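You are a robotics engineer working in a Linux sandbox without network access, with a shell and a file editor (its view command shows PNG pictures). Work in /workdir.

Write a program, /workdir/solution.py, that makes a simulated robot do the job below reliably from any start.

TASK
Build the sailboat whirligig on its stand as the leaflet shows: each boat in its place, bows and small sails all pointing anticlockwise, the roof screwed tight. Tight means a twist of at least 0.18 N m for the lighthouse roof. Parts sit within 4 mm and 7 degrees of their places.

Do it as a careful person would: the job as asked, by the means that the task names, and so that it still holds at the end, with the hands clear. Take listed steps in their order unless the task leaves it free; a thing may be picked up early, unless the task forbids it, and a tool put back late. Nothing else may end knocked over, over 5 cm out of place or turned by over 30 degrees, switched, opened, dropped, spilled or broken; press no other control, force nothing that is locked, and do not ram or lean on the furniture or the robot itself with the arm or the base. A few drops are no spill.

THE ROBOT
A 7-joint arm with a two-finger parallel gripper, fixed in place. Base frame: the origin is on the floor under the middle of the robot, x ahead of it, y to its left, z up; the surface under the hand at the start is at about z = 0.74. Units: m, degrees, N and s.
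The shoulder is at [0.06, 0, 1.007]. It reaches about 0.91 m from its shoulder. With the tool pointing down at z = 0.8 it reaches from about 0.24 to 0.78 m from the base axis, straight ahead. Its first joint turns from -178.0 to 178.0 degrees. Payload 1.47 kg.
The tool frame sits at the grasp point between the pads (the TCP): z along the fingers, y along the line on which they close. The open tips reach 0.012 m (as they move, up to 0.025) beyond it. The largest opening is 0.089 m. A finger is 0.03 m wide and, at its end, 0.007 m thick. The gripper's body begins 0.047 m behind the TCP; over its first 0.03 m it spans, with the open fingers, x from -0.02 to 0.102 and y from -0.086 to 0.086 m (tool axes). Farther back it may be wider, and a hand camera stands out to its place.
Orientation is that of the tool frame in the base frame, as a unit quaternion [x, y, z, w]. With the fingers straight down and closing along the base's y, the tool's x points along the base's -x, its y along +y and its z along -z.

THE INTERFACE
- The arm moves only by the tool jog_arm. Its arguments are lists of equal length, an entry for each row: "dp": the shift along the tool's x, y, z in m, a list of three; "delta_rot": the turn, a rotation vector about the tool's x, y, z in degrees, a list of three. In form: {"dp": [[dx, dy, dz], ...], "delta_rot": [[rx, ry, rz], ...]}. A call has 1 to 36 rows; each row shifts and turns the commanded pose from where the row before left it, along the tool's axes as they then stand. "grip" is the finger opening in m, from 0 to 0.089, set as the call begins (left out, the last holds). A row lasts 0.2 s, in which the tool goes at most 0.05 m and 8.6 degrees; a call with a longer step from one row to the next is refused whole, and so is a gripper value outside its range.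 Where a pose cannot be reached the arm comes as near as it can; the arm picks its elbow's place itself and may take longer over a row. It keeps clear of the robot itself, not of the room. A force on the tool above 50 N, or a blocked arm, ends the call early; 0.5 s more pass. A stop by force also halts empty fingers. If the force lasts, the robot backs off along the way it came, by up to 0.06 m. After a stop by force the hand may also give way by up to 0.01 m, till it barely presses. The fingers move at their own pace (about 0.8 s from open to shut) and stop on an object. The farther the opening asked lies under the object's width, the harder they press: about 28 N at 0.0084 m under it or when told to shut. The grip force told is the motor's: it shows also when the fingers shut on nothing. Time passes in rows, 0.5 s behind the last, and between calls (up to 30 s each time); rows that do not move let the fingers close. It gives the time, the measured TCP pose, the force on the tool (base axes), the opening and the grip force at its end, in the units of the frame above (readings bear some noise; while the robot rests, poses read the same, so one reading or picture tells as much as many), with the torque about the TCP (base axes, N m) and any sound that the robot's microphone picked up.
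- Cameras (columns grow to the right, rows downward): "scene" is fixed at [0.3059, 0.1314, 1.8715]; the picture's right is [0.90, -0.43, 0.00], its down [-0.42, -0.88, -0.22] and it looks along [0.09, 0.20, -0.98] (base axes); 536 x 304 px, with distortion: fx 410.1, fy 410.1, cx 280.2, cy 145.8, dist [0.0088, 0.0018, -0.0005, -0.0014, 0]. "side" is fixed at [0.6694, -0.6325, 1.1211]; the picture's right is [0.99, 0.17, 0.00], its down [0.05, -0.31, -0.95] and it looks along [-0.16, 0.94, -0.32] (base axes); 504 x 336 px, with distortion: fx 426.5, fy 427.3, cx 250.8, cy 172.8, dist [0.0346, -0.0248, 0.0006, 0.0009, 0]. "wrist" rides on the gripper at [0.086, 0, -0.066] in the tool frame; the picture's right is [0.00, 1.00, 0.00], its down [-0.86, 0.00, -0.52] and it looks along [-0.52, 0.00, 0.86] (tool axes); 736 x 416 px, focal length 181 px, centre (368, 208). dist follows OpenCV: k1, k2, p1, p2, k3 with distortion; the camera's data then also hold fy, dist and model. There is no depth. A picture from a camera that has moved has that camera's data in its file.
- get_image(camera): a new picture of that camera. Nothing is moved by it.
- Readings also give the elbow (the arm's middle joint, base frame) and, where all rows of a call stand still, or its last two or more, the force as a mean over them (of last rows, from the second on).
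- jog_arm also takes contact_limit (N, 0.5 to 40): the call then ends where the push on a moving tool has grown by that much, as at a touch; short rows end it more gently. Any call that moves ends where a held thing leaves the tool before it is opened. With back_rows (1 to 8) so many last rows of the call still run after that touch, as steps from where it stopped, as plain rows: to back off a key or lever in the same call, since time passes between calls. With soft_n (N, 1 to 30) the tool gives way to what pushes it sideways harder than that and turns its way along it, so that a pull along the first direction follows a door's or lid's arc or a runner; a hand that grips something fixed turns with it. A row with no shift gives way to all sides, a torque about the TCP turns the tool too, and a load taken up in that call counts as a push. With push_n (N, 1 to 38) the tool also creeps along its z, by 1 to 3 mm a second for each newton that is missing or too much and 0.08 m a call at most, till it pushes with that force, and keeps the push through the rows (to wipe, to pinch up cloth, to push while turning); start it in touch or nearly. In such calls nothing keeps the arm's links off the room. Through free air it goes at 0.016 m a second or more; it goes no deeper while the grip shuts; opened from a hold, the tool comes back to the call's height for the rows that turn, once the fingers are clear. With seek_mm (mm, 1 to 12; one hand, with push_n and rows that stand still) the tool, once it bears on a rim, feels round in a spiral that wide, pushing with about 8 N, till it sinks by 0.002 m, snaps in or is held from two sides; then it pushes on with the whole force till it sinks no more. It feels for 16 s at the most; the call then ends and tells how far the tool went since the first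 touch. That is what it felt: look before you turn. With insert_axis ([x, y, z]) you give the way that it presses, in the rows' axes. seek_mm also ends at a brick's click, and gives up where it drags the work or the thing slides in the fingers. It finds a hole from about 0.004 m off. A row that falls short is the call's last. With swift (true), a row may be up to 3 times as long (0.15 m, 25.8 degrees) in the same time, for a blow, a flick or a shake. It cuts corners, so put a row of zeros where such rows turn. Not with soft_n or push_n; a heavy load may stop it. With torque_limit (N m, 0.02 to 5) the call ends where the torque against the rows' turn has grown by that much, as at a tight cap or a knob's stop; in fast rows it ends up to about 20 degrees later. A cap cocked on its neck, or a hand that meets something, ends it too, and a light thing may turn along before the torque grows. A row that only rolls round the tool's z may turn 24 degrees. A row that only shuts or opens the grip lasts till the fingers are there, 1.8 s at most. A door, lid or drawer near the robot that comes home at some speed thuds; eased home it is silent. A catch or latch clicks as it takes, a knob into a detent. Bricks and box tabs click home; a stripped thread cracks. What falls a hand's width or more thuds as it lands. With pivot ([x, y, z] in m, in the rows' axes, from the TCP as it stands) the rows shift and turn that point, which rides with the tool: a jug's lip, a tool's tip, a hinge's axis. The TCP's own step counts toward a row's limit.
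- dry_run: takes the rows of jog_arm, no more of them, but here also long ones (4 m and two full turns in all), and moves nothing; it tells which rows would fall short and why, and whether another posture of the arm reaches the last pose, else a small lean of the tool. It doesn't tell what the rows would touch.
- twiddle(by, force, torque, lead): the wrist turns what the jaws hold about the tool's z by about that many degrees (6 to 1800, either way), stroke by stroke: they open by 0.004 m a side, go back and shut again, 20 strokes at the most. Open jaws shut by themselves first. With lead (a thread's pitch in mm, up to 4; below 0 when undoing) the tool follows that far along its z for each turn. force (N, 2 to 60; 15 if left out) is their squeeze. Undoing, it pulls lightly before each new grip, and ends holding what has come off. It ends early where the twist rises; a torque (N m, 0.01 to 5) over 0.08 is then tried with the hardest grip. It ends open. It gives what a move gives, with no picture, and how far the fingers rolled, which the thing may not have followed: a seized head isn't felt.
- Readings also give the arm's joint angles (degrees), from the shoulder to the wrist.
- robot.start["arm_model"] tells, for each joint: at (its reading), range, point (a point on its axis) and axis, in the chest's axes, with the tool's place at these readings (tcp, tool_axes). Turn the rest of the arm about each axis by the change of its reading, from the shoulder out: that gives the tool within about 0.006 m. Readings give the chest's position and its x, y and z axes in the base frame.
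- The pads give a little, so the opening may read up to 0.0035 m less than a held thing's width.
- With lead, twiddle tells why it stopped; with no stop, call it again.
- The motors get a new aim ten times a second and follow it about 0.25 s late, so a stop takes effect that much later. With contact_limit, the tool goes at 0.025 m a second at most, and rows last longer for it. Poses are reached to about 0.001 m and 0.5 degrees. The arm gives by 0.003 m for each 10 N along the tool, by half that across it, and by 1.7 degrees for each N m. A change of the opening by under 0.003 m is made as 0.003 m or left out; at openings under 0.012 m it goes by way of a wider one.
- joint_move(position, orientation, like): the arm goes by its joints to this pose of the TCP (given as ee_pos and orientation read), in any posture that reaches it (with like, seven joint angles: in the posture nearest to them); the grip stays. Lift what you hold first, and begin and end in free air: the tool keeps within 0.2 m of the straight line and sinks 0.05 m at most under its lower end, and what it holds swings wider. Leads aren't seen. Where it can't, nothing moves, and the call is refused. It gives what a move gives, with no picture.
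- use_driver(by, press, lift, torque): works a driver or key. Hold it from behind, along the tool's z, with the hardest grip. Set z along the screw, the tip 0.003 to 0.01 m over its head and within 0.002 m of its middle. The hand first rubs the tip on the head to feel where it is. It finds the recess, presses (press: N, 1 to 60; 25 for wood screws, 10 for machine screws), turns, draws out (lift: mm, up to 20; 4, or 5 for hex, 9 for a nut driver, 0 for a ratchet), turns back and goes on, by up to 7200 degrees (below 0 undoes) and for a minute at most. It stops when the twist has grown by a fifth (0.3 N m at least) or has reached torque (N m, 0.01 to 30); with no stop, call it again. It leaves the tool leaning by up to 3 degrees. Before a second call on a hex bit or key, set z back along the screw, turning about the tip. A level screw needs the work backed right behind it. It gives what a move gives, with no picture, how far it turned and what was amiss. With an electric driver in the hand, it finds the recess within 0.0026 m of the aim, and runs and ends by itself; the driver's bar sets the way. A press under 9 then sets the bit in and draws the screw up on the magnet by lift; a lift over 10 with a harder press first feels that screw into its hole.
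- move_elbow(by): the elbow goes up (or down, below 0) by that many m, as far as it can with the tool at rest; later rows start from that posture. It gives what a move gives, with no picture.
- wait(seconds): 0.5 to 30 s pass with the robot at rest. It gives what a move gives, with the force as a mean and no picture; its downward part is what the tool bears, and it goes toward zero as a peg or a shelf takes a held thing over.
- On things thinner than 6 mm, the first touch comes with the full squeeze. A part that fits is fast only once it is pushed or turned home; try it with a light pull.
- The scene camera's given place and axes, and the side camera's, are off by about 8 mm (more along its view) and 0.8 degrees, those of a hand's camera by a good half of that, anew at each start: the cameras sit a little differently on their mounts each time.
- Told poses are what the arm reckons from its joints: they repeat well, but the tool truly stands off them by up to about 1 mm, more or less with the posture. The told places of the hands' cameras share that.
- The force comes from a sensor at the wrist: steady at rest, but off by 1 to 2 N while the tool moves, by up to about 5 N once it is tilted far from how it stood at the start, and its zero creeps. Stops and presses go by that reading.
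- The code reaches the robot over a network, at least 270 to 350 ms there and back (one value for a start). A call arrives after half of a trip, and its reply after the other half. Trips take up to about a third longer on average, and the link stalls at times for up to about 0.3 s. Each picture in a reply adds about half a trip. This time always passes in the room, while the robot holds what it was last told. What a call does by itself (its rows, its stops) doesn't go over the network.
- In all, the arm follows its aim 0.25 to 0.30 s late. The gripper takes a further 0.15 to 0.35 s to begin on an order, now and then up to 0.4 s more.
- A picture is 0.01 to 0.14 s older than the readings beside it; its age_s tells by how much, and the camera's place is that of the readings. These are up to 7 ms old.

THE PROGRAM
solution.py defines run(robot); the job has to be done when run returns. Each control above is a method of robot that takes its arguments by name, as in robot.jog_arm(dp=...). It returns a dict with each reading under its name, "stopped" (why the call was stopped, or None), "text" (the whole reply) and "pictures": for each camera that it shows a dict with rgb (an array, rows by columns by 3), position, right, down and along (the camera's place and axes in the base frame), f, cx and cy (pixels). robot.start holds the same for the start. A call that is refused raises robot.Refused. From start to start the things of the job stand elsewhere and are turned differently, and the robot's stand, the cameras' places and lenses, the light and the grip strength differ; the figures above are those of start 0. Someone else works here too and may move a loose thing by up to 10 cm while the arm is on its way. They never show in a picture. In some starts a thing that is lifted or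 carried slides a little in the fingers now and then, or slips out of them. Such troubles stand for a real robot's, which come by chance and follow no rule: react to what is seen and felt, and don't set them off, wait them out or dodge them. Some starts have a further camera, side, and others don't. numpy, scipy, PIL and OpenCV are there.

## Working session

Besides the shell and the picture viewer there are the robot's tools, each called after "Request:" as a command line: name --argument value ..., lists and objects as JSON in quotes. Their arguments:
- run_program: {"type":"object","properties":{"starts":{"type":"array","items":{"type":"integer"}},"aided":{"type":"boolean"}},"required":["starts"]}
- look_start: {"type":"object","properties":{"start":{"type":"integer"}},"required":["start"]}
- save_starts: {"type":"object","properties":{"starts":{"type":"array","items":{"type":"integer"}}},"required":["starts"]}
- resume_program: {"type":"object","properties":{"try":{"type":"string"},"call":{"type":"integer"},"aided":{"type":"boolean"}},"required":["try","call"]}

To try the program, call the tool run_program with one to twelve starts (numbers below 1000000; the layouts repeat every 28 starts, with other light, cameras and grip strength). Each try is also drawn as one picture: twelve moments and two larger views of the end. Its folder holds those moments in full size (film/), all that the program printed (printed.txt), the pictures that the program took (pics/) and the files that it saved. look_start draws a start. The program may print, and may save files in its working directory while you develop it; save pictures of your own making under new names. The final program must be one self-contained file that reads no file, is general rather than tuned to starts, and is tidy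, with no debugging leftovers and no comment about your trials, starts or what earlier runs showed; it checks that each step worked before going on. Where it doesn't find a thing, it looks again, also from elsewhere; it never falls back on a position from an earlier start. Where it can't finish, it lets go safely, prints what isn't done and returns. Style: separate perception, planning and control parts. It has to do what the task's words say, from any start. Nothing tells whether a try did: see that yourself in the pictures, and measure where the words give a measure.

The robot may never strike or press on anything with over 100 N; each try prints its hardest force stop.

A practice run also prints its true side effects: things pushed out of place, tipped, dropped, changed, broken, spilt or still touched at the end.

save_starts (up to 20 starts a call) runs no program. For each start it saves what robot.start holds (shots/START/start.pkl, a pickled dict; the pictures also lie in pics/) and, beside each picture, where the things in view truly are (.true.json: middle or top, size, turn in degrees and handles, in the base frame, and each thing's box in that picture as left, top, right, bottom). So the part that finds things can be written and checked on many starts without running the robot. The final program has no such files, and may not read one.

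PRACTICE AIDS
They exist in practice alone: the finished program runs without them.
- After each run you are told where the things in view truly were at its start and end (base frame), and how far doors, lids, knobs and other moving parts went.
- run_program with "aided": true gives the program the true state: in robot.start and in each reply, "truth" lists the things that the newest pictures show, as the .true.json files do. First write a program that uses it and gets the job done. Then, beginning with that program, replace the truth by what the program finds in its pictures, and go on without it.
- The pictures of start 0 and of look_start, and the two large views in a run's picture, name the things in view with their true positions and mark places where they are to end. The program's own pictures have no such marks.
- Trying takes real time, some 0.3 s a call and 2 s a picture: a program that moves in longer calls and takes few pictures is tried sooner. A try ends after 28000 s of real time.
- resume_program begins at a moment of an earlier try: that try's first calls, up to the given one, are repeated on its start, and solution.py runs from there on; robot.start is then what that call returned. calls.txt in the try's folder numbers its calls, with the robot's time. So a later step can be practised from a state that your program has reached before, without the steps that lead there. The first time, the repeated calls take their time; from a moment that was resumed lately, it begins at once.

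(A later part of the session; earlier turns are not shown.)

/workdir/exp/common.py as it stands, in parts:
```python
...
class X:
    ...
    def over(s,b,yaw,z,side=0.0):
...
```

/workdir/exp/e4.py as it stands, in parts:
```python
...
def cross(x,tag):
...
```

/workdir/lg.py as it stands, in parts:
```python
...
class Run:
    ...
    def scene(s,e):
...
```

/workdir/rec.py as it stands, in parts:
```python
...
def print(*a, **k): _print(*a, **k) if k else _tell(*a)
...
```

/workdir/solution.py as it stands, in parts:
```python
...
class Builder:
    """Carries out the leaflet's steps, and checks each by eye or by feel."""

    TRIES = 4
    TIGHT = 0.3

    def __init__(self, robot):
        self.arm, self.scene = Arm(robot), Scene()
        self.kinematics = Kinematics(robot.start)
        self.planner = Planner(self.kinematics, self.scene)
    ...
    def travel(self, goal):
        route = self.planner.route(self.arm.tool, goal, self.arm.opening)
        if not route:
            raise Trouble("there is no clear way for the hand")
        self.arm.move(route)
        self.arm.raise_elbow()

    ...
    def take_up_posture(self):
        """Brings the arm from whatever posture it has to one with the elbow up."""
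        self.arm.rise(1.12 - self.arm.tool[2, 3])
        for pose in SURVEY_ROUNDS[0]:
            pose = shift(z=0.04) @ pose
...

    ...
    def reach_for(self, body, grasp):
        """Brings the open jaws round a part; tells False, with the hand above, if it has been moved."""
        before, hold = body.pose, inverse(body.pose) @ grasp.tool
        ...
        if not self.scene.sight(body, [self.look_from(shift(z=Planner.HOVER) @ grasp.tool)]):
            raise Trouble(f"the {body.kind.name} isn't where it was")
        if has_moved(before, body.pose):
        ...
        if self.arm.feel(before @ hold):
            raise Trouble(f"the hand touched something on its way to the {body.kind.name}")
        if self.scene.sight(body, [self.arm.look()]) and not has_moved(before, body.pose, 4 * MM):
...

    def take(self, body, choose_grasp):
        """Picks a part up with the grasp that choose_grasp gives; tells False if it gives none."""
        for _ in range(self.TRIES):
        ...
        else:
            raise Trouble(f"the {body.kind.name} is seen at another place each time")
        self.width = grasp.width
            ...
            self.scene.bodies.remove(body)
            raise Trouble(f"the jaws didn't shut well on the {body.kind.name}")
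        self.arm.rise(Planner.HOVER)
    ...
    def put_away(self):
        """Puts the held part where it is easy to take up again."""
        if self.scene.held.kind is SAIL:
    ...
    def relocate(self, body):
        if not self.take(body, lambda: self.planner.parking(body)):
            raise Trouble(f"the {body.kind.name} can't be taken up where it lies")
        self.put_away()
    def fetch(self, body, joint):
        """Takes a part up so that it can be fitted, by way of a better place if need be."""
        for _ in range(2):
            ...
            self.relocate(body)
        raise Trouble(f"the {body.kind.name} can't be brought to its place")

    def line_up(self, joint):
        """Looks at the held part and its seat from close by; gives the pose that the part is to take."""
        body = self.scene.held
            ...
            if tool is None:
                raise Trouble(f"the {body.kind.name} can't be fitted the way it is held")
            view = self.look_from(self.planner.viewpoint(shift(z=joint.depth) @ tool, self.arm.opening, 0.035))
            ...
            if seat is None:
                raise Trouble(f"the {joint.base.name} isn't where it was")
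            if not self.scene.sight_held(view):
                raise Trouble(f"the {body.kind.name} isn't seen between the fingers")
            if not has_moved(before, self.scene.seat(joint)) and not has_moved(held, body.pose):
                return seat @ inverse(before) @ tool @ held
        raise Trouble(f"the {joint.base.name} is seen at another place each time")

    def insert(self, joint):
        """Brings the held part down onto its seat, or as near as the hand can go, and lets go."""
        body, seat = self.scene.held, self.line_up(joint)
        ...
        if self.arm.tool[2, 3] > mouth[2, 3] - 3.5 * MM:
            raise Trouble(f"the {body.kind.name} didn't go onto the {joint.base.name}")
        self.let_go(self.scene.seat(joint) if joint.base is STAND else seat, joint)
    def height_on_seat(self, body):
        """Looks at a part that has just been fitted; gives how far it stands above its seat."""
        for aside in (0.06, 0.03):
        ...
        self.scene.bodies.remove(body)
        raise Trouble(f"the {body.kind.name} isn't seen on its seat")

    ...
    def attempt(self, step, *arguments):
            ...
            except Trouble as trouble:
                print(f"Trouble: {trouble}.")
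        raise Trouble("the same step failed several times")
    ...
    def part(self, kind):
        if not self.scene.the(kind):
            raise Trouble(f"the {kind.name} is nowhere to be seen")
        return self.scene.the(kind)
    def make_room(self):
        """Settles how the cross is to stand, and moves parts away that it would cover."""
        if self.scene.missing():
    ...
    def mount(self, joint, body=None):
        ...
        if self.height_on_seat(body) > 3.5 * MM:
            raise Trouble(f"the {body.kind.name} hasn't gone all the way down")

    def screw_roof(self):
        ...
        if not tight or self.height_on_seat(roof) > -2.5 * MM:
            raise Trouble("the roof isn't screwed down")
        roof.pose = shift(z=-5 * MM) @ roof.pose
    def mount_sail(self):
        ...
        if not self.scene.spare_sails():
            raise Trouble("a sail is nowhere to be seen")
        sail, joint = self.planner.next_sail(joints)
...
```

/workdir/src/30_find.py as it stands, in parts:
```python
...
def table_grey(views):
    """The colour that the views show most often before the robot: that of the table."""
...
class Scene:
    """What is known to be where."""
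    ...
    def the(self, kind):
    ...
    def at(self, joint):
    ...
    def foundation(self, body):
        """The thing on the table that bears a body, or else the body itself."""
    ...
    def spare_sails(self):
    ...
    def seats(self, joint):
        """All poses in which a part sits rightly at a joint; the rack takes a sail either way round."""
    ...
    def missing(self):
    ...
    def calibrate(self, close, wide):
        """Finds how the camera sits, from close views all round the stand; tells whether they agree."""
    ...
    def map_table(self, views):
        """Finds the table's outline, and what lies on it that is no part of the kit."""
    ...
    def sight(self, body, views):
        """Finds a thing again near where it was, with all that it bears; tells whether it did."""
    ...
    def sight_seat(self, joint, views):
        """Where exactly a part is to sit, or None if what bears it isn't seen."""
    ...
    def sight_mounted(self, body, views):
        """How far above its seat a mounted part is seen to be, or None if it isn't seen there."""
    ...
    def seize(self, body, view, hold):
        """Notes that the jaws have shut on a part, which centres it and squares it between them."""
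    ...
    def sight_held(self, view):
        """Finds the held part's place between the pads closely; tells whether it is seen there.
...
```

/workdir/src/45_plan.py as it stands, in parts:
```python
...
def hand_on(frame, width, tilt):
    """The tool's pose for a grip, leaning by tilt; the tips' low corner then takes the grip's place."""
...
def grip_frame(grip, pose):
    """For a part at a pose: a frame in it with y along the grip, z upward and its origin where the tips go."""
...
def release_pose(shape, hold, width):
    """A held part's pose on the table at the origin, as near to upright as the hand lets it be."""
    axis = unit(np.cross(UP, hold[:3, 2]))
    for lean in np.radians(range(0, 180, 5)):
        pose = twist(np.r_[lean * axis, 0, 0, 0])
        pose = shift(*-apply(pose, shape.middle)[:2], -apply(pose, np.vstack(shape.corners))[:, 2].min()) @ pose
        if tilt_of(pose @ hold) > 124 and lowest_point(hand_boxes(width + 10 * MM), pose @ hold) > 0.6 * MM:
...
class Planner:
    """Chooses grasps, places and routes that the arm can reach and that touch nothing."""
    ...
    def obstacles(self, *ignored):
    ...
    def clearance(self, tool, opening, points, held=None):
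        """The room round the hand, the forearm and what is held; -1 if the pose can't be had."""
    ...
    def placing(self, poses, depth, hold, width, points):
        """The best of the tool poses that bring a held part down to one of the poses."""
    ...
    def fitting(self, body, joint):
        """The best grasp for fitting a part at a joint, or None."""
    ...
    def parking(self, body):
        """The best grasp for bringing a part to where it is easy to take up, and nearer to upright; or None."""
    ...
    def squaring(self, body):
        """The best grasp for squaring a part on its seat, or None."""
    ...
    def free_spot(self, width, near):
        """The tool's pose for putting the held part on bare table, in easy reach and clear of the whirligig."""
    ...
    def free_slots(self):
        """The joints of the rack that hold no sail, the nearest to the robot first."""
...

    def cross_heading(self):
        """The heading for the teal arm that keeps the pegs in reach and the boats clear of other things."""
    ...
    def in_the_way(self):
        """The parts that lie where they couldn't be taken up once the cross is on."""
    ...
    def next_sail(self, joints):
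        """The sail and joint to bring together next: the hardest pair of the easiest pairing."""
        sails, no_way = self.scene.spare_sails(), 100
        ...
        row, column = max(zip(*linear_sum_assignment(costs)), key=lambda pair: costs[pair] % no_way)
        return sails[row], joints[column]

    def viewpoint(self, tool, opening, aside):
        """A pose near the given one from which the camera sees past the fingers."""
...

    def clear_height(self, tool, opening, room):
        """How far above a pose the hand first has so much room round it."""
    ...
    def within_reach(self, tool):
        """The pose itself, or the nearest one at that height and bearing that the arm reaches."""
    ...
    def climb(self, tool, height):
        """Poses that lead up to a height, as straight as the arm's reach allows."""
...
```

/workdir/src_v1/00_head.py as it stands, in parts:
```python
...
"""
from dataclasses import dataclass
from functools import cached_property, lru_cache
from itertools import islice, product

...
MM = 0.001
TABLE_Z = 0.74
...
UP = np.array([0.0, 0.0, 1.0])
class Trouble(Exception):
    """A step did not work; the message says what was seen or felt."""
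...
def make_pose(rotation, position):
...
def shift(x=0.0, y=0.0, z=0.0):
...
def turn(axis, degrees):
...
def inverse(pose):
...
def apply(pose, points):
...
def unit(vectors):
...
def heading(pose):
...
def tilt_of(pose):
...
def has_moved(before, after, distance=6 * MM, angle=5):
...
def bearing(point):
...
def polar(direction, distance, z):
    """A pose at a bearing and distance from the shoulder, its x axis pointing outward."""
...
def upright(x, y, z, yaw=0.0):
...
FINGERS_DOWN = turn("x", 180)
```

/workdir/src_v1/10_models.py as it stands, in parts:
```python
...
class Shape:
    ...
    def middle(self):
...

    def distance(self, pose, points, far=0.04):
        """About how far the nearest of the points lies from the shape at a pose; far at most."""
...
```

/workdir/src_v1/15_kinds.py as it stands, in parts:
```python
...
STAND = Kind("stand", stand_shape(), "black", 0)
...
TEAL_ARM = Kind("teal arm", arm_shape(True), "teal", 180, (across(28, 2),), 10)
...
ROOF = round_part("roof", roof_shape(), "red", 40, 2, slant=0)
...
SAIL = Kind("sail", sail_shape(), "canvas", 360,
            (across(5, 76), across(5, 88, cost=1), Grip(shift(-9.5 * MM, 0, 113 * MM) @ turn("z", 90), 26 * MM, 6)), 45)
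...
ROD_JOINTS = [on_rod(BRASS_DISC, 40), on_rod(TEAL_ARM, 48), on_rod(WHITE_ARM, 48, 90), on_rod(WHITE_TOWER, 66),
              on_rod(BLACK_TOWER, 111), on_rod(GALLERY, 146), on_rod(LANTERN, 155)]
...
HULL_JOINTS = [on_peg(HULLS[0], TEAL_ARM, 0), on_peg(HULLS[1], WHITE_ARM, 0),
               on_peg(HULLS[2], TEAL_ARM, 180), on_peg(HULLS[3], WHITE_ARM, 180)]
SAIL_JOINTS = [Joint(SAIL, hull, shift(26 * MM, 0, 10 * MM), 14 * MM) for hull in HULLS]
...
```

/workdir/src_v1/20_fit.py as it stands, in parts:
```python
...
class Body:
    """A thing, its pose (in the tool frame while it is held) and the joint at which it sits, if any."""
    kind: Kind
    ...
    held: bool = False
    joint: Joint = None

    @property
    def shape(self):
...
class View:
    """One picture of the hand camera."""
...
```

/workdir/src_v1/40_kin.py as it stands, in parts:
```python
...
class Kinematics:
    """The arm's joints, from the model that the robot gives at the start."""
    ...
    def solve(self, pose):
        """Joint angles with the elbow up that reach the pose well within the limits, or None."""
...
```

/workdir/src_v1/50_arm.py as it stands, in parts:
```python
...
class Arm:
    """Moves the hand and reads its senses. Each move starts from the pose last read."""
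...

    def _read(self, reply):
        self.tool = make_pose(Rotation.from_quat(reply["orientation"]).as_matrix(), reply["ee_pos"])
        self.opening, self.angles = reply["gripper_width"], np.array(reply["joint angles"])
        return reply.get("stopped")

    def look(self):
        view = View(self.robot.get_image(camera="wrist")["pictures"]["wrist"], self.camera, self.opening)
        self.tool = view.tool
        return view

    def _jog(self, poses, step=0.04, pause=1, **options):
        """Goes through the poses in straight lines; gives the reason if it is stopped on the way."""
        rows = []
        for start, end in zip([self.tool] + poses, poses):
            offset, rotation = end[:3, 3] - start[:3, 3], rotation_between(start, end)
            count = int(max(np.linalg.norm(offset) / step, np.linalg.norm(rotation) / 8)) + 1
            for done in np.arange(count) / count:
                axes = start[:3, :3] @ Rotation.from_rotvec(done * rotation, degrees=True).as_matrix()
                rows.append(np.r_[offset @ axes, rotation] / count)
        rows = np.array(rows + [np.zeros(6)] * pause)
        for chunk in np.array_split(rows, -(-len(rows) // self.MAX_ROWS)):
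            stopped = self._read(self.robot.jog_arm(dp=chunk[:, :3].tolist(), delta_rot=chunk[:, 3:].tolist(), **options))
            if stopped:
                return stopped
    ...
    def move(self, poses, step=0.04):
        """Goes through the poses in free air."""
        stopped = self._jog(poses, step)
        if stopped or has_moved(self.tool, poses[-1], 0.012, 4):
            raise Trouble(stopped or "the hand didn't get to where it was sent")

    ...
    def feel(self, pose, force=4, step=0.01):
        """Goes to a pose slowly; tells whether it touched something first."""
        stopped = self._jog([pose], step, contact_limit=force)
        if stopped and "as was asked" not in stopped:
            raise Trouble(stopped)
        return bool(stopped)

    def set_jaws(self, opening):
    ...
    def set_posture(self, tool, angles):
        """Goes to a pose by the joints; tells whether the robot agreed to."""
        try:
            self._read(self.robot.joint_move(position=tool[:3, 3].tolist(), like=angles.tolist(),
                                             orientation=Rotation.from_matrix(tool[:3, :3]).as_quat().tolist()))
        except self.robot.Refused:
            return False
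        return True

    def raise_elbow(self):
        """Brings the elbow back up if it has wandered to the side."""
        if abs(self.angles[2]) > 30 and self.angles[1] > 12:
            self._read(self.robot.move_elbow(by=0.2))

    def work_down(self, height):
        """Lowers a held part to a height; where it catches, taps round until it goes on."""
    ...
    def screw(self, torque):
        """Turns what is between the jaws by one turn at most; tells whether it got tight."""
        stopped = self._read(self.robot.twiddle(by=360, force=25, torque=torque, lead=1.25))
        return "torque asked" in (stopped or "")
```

```bash
cd /workdir && python3 - <<'E'
s=open('/workdir/src/45_plan.py').read()
s=s.replace('''    axis = unit(np.cross(UP, hold[:3, 2]))
''','''    axis = unit(np.cross(UP, hold[:3, 2]) + 1e-6 * hold[:3, 1])
''')
open('/workdir/src/45_plan.py','w').write(s)

s=open('/workdir/src/50_arm.py').read()
a=s.index('    def _read(');b=s.index('    def _jog(')
s=s[:a]+'''    def _read(self, reply):
        self.tool = make_pose(Rotation.from_quat(reply["orientation"]).as_matrix(), reply["ee_pos"])
        self.opening, self.angles = reply["gripper_width"], np.array(reply["joint angles"])

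    def _order(self, control, **arguments):
        """Calls one of the robot's controls; gives the reason if it is stopped."""
        try:
            reply = control(**arguments)
        except self.robot.Refused as refusal:
            raise Trouble(f"the robot refused a move ({refusal})") from refusal
        self._read(reply)
        return reply.get("stopped")

    def look(self):
        view = View(self.robot.get_image(camera="wrist")["pictures"]["wrist"], self.camera, self.opening)
        self.tool = view.tool
        return view

'''+s[b:]
s=s.replace('''            stopped = self._read(self.robot.jog_arm(dp=chunk[:, :3].tolist(), delta_rot=chunk[:, 3:].tolist(), **options))
''','''            stopped = self._order(self.robot.jog_arm, dp=chunk[:, :3].tolist(), delta_rot=chunk[:, 3:].tolist(),
                                  **options)
''')
s=s.replace('''        if stopped or has_moved(self.tool, poses[-1], 0.012, 4):
''','''        if stopped or (poses and has_moved(self.tool, poses[-1], 0.012, 4)):
''')
s=s.replace('''        if stopped and "as was asked" not in stopped:
            raise Trouble(stopped)
        return bool(stopped)
''','''        if "as was asked" in (stopped or ""):
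            return True
        if stopped or has_moved(self.tool, pose):
            raise Trouble(stopped or "the hand didn't get to where it was sent")
        return False

    def rest(self):
        self._order(self.robot.wait, seconds=1)
''')
s=s.replace('''            self._read(self.robot.joint_move(position=tool[:3, 3].tolist(), like=angles.tolist(),
                                             orientation=Rotation.from_matrix(tool[:3, :3]).as_quat().tolist()))
        except self.robot.Refused:
            return False
        return True
''','''            return not self._order(self.robot.joint_move, position=tool[:3, 3].tolist(), like=angles.tolist(),
                                   orientation=Rotation.from_matrix(tool[:3, :3]).as_quat().tolist())
        except Trouble:
            return False
''').replace("tells whether the robot agreed to.","tells whether it got there.")
s=s.replace("self._read(self.robot.move_elbow(by=0.2))","self._order(self.robot.move_elbow, by=0.2)")
s=s.replace("self._read(self.robot.twiddle(by=360, force=25, torque=torque, lead=1.25))","self._order(self.robot.twiddle, by=360, force=25, torque=torque, lead=1.25)")
open('/workdir/src/50_arm.py','w').write(s)
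E
cat > src/60_job.py <<'E'


# ======================================================================================
# The job
# ======================================================================================

def survey_pose(direction, distance, height=1.08, tilt=25):
    return polar(direction, distance, height) @ turn("y", -tilt) @ FINGERS_DOWN


SURVEY_ROUNDS = [
    [survey_pose(direction, 0.42) for direction in (-50, -15, 20, 55, 90)]
    + [survey_pose(direction, 0.68) for direction in (85, 59, 33, 7, -19, -45)],
    [survey_pose(direction, 0.55, 1.06, 10) for direction in range(-60, 110, 20)]
    + [survey_pose(direction, 0.74, 1.06, 35) for direction in range(98, -70, -26)],
]


class Builder:
    """Carries out the leaflet's steps, and checks each by eye or by feel."""

    TRIES = 4
    TIGHT = 0.3     # N m, with room to spare over what the task asks

    def __init__(self, robot):
        self.arm, self.scene = Arm(robot), Scene()
        self.kinematics = Kinematics(robot.start)
        self.planner = Planner(self.kinematics, self.scene)
        self.width = 0.0
        self.calibrated = self.roof_tight = False

    # ---- Getting about

    def travel(self, goal):
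        route = self.planner.route(self.arm.tool, goal, self.arm.opening)
        if not route:
            raise Trouble("there is no clear way for the hand")
        self.arm.move(route)
        self.arm.raise_elbow()

    def back_off(self, height):
        self.arm.move(self.planner.climb(self.arm.tool, self.arm.tool[2, 3] + height), step=0.02)

    def take_up_posture(self):
        """Brings the arm from whatever posture it has to one with the elbow up."""
        self.arm.rise(1.12 - self.arm.tool[2, 3])
        for pose in SURVEY_ROUNDS[0]:
            pose = shift(z=0.04) @ pose
            if self.arm.set_posture(pose, self.kinematics.solve(pose)):
                return

    # ---- Looking

    def look_from(self, pose):
        self.travel(self.planner.within_reach(pose))
        return self.arm.look()

    def look_round(self, point, height, yaws=(-135, -45, 45, 135)):
        """Views of a point from all sides."""
        above = upright(*point[:2], height, bearing(point))
        poses = [above @ turn("z", yaw) @ FINGERS_DOWN for yaw in yaws]
        return [self.look_from(self.planner.viewpoint(pose, self.arm.opening, 0.0, -0.03)) for pose in poses]

    def survey(self, find_parts):
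        """Looks the table over until find_parts has found all that was missing; gives the views."""
        self.take_up_posture()
        self.arm.set_jaws(Planner.WIDEST)
        views = []
        for poses in SURVEY_ROUNDS:
            views += [self.look_from(pose) for pose in poses]
            self.arm.camera.grey = table_grey(views)
            find_parts(views)
            if not self.scene.missing():
                break
        return views

    def get_bearings(self):
        """Finds the parts and the table, and how the camera sits from close looks at the stand."""
        self.scene.bodies.clear()
        views = self.survey(self.scene.take_stock)
        stand = self.part(STAND)
        for yaws in ((-135, -45, 45, 135), (150, 60, -30, -120)):
            if self.scene.calibrate(self.look_round(stand.middle, 0.945, yaws), views):
                break
        self.scene.map_table(views)
        self.calibrated = True

    def study(self, body):
        """Looks at a part from all sides to see how it lies; forgets it if it isn't there."""
        found = self.scene.settle(body, self.look_round(body.middle, body.middle[2] + 0.1))
        if not found:
            self.scene.bodies.remove(body)
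        return found

    def track_down(self, views):
        """Checks on all that was known, and follows up where missing parts may have got to."""
        self.scene.review(views)
        for kind in self.scene.missing():
            for body in self.scene.leads(kind, views):
                self.scene.bodies.append(body)
                if body.joint or not kind.grips or self.study(body):
                    break

    def part(self, kind):
        if not self.scene.the(kind):
            raise Trouble(f"the {kind.name} is nowhere to be seen")
        return self.scene.the(kind)

    # ---- Handling a part

    def reach_for(self, body, grasp):
        """Brings the open jaws round a part; tells False, with the hand above, if it has been moved."""
        before, hold = body.pose, inverse(body.pose) @ grasp.tool
        self.arm.set_jaws(grasp.opening)
        if not self.scene.sight(body, [self.look_from(shift(z=Planner.HOVER) @ grasp.tool)]):
            self.scene.forget(body)
            raise Trouble(f"the {body.kind.name} isn't where it was")
        if has_moved(before, body.pose):
            return False
        before = body.pose
        self.arm.move([shift(z=Planner.HOVER) @ before @ hold])
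        if self.arm.feel(before @ hold):
            self.scene.forget(body)
            raise Trouble(f"the hand touched something on its way to the {body.kind.name}")
        if self.scene.sight(body, [self.arm.look()]) and not has_moved(before, body.pose, 4 * MM):
            return True
        self.arm.rise(Planner.HOVER)
        return False

    def shut_on(self, grip):
        self.width = grip.width
        self.arm.set_jaws(max(grip.width - 12 * MM, 0.0))

    def holding(self):
        return abs(self.arm.opening - self.width) < min(4 * MM, 0.6 * self.width)

    def take(self, body, choose_grasp):
        """Picks a part up with the grasp that choose_grasp gives; tells False if it gives none."""
        for _ in range(self.TRIES):
            grasp, before = choose_grasp(), body.pose
            if not grasp:
                return False
            if self.reach_for(body, grasp):
                break
        else:
            self.scene.forget(body)
            raise Trouble(f"the {body.kind.name} is seen at another place each time")
        self.shut_on(grasp.grip)
        seen = self.scene.seize(body, self.arm.look(), inverse(before) @ grasp.tool)
        if not (self.holding() and (seen or grasp.grip.makeshift)):
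            self.arm.set_jaws(grasp.opening)
            self.scene.forget(body)
            raise Trouble(f"the jaws didn't shut well on the {body.kind.name}")
        self.arm.rise(Planner.HOVER)
        return True

    def open_jaws(self):
        """Opens the jaws a little and lifts the hand off the part."""
        self.arm.set_jaws(self.width + 10 * MM)
        self.back_off(self.planner.clear_height(self.arm.tool, self.arm.opening, 0.02))

    def let_go(self, pose, joint=None):
        """Lets the held part come to rest at a pose."""
        body = self.scene.held
        body.pose, body.held, body.joint = pose, False, joint
        self.open_jaws()

    def set_down(self):
        """Puts the held part on the nearest free spot of the table, or else right below the hand."""
        body, spot = self.scene.held, self.planner.free_spot(self.width, self.arm.tool)
        if spot is not None:
            self.travel(shift(z=Planner.HOVER) @ spot)
        down = shift(z=TABLE_Z - body.shape.bottom(self.arm.tool @ body.pose)) @ self.arm.tool
        if not self.arm.feel(shift(z=8 * MM) @ down):
            self.arm.feel(shift(z=-5 * MM) @ down, 3, 2 * MM)
        pose = down @ body.pose
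        self.let_go(upright(*pose[:2, 3], TABLE_Z, heading(pose)) if tilt_of(pose) < 5 else pose)

    def put_away(self):
        """Puts the held part where it is easy to take up again."""
        slot = self.planner.free_slot(self.width) if self.scene.held.kind is SAIL else None
        if slot:
            self.insert(slot)
        else:
            self.set_down()

    def relocate(self, body):
        if not self.take(body, lambda: self.planner.parking(body)):
            self.scene.forget(body)
            raise Trouble(f"the {body.kind.name} can't be taken up where it lies")
        self.put_away()
        if tilt_of(body.pose) > 5 and not self.study(body):
            raise Trouble(f"the {body.kind.name} didn't stay where it was put")

    def fetch(self, body, joint):
        """Takes a part up so that it can be fitted, by way of a better place if need be."""
        for _ in range(self.TRIES):
            if self.take(body, lambda: self.planner.fitting(body, joint)):
                return
            self.relocate(body)
        raise Trouble(f"the {body.kind.name} can't be brought to its place")

    def line_up(self, joint):
        """Looks at the held part and its seat from close by; gives the pose that the part is to take."""
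        body = self.scene.held
        for _ in range(self.TRIES):
            before, held = self.scene.seat(joint), body.pose
            tool = self.planner.placing(self.scene.seats(joint), joint.depth, inverse(held),
                                        self.width, self.planner.obstacles())[1]
            if tool is None:
                raise Trouble(f"the {body.kind.name} can't be fitted the way it is held")
            view = self.look_from(self.planner.viewpoint(shift(z=joint.depth) @ tool, self.arm.opening, 0.035))
            seat = self.scene.sight_seat(joint, [view])
            if seat is None:
                raise Trouble(f"the {joint.base.name} isn't where it was")
            if not self.scene.sight_held(view):
                raise Trouble(f"the {body.kind.name} isn't seen between the fingers")
            if not has_moved(before, self.scene.seat(joint)) and not has_moved(held, body.pose):
                return seat @ inverse(before) @ tool @ held
        raise Trouble(f"the {joint.base.name} is seen at another place each time")

    def insert(self, joint):
        """Brings the held part down onto its seat, or as near as the hand can go, and lets go."""
        body, seat = self.scene.held, self.line_up(joint)
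        seated = seat @ inverse(body.pose)
        mouth = shift(z=joint.depth) @ seated
        self.arm.move([shift(z=0.02) @ mouth, shift(z=0.02) @ mouth, shift(z=6 * MM) @ mouth], step=0.02)
        self.arm.work_down(seated[2, 3] + self.planner.clear_height(seated, self.width + 10 * MM, MM))
        if self.arm.tool[2, 3] > mouth[2, 3] - min(joint.depth / 2, 7 * MM):
            raise Trouble(f"the {body.kind.name} didn't go onto the {joint.base.name}")
        self.let_go(self.scene.seat(joint) if joint.base is STAND else seat, joint)

    def height_on_seat(self, body):
        """Looks at a part that has just been fitted; gives how far it stands above its seat."""
        for aside in (0.06, 0.03, 0.06):
            view = self.look_from(self.planner.viewpoint(self.arm.tool, self.arm.opening, aside))
            self.scene.sight(self.scene.foundation(body), [view])
            height = self.scene.sight_mounted(body, [view])
            if height is not None:
                return height
        self.scene.forget(body)
        raise Trouble(f"the {body.kind.name} isn't seen on its seat")

    def square(self, body, height):
        """Shuts the jaws on a part that stands proud of its seat, which squares it, and works it down."""
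        seat = body.pose
        body.pose = shift(z=height) @ seat
        grasp = self.planner.squaring(body)
        body.pose = seat
        if grasp:
            self.arm.set_jaws(grasp.opening)
            self.travel(shift(z=Planner.HOVER) @ grasp.tool)
            if not self.arm.feel(grasp.tool):
                self.shut_on(grasp.grip)
                self.arm.work_down(grasp.tool[2, 3] - min(height, 15 * MM))
            self.open_jaws()

    # ---- The steps

    def make_room(self):
        """Settles how the cross is to stand, and moves parts away that it would cover."""
        stand = self.part(STAND)
        stand.pose = upright(*stand.pose[:3, 3], self.planner.cross_heading())
        for body in self.planner.in_the_way():
            self.relocate(body)

    def mount(self, joint, body=None):
        """Fits a part at a joint unless it is there already, and sees that it has gone home."""
        body = self.scene.at(joint) or body or self.part(joint.kind)
        if body.joint is not joint:
            self.fetch(body, joint)
            self.insert(joint)
        for _ in range(self.TRIES):
            height = 0.0 if body.checked else self.height_on_seat(body)
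            if height < 3.5 * MM:
                body.checked = True
                return
            self.square(body, height)
        raise Trouble(f"the {body.kind.name} hasn't gone all the way down")

    def screw_roof(self):
        roof, grip = self.part(ROOF), ROOF.grips[0]
        above = upright(*roof.pose[:3, 3], bearing(roof.pose[:3, 3]))
        tool = above @ hand_on(grip_frame(grip, above), grip.width, 0)
        self.arm.set_jaws(grip.width + 12 * MM)
        self.travel(shift(z=0.04) @ tool)
        self.arm.feel(tool)
        for _ in range(8):
            tight = self.arm.screw(self.TIGHT)
            self.arm.move([shift(z=max(self.arm.tool[2, 3] - tool[2, 3], -4 * MM)) @ tool])
            if tight:
                break
        self.arm.rise(0.05)
        if not tight or self.height_on_seat(roof) > -2.5 * MM:
            raise Trouble("the roof isn't screwed down")
        roof.pose, self.roof_tight = shift(z=-5 * MM) @ roof.pose, True

    def mount_sails(self):
        for joint in filter(self.scene.at, SAIL_JOINTS):
            self.mount(joint)
        while joints := [joint for joint in SAIL_JOINTS if not self.scene.at(joint)]:
            if not self.scene.spare_sails():
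                raise Trouble("a sail is nowhere to be seen")
            self.mount(*self.planner.next_sail(joints))

    def assemble(self):
        """Carries out all steps that are still open, in the leaflet's order, and looks the result over."""
        for joint in ROD_JOINTS:
            if joint.kind is TEAL_ARM and not self.scene.at(joint):
                self.make_room()
            self.mount(joint)
        if not self.roof_tight:
            self.screw_roof()
        for joint in HULL_JOINTS:
            self.mount(joint)
        self.mount_sails()
        self.scene.review(self.look_round(self.part(STAND).middle, 1.0))
        if self.open_steps():
            raise Trouble("a part is no longer seen in its place")

    def open_steps(self):
        steps = [f"{joint.kind.name} on the {joint.base.name}" for joint in LEAFLET_JOINTS
                 if not (self.scene.at(joint) and self.scene.at(joint).checked)]
        return steps + ["screwing the roof tight"] * (not self.roof_tight)

    def withdraw(self):
        """Puts down whatever the hand holds and takes it up and away from the work."""
        self.arm.rest()
        if self.scene.held and not self.holding():
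            self.scene.forget(self.scene.held)
        self.back_off(Planner.HOVER)
        if self.scene.held:
            try:
                self.put_away()
            except Trouble:
                self.back_off(0.03)
                self.set_down()
        self.travel(survey_pose(bearing(self.arm.tool[:3, 3]), 0.42, 1.12))

    def build(self):
        """Builds the whirligig. After trouble it looks the table over anew and goes on from there."""
        failures = Counter()
        while max(failures.values(), default=0) <= self.TRIES:
            try:
                if failures:
                    self.withdraw()
                if self.calibrated:
                    self.survey(self.track_down)
                else:
                    self.get_bearings()
                self.assemble()
                break
            except Trouble as trouble:
                print(f"Trouble: {trouble}.")
                failures[len(self.open_steps())] += 1
        with suppress(Trouble):
            self.withdraw()


def run(robot):
    builder = Builder(robot)
    builder.build()
    for step in builder.open_steps():
        print(f"Not done: {step}.")
E
python3 - <<'E'
s=open('/workdir/src/00_head.py').read()
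s=s.replace('from dataclasses','from collections import Counter\nfrom contextlib import suppress\nfrom dataclasses').replace('import islice, product','import product')
open('/workdir/src/00_head.py','w').write(s)
s=open('/workdir/src/10_models.py').read()
s=s.replace('''    def distance(self, pose''','''    def bottom(self, pose):
        """The height of the shape's lowest point at a pose."""
        return apply(pose, np.vstack(self.corners))[:, 2].min()

    def distance(self, pose''')
open('/workdir/src/10_models.py','w').write(s)
s=open('/workdir/src/45_plan.py').read()
s=s.replace("-apply(pose, np.vstack(shape.corners))[:, 2].min())","-shape.bottom(pose))")
a=s.index('    def viewpoint');b=s.index('    def clear_height')
s=s[:a]+'''    def viewpoint(self, tool, opening, aside, back=0.03):
        """A free pose near the given one, set aside and back so that the camera sees past the fingers."""
        points = self.obstacles()
        for rise, share in product((0.025, 0.055, 0.09, 0.13), (1, 0)):
            poses = [self.within_reach(shift(z=rise) @ tool @ shift(-share * back, side)) for side in (aside, -aside)]
            rooms = [self.clearance(pose, opening, points, self.scene.held) for pose in poses]
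            if max(rooms) > 8 * MM:
                break
        return poses[np.argmax(rooms)]

'''+s[b:]
s=s.replace('''    def cross_heading''','''    def free_slot(self, width):
        """A joint of the rack to which the held sail can be brought, or None."""
        hold, points = inverse(self.scene.held.pose), self.obstacles()
        return next((joint for joint in self.free_slots()
                     if self.placing(self.scene.seats(joint), joint.depth, hold, width, points)[0] < np.inf), None)

    def cross_heading''')
s=s.replace("return sails[row], joints[column]","return joints[column], sails[row]").replace("The sail and joint to bring","The joint and the sail to bring")
open('/workdir/src/45_plan.py','w').write(s)
s=open('/workdir/src/20_fit.py').read()
s=s.replace('''    """A thing, its pose (in the tool frame while it is held) and the joint at which it sits, if any."""''','''    """A thing and its pose (in the tool frame while it is held).

    joint is where it sits, if it isn't loose, and checked tells that it was seen to be home there.
    """''').replace('''    joint: Joint = None
''','''    joint: Joint = None
    checked: bool = False
''')
open('/workdir/src/20_fit.py','w').write(s)
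E
grep -n "forget_loose_parts" -A2 src/30_find.py
```

```text
348:    def forget_loose_parts(self):
349-        self.bodies = [body for body in self.bodies if body.joint or body.held or not body.kind.grips]
350-
```

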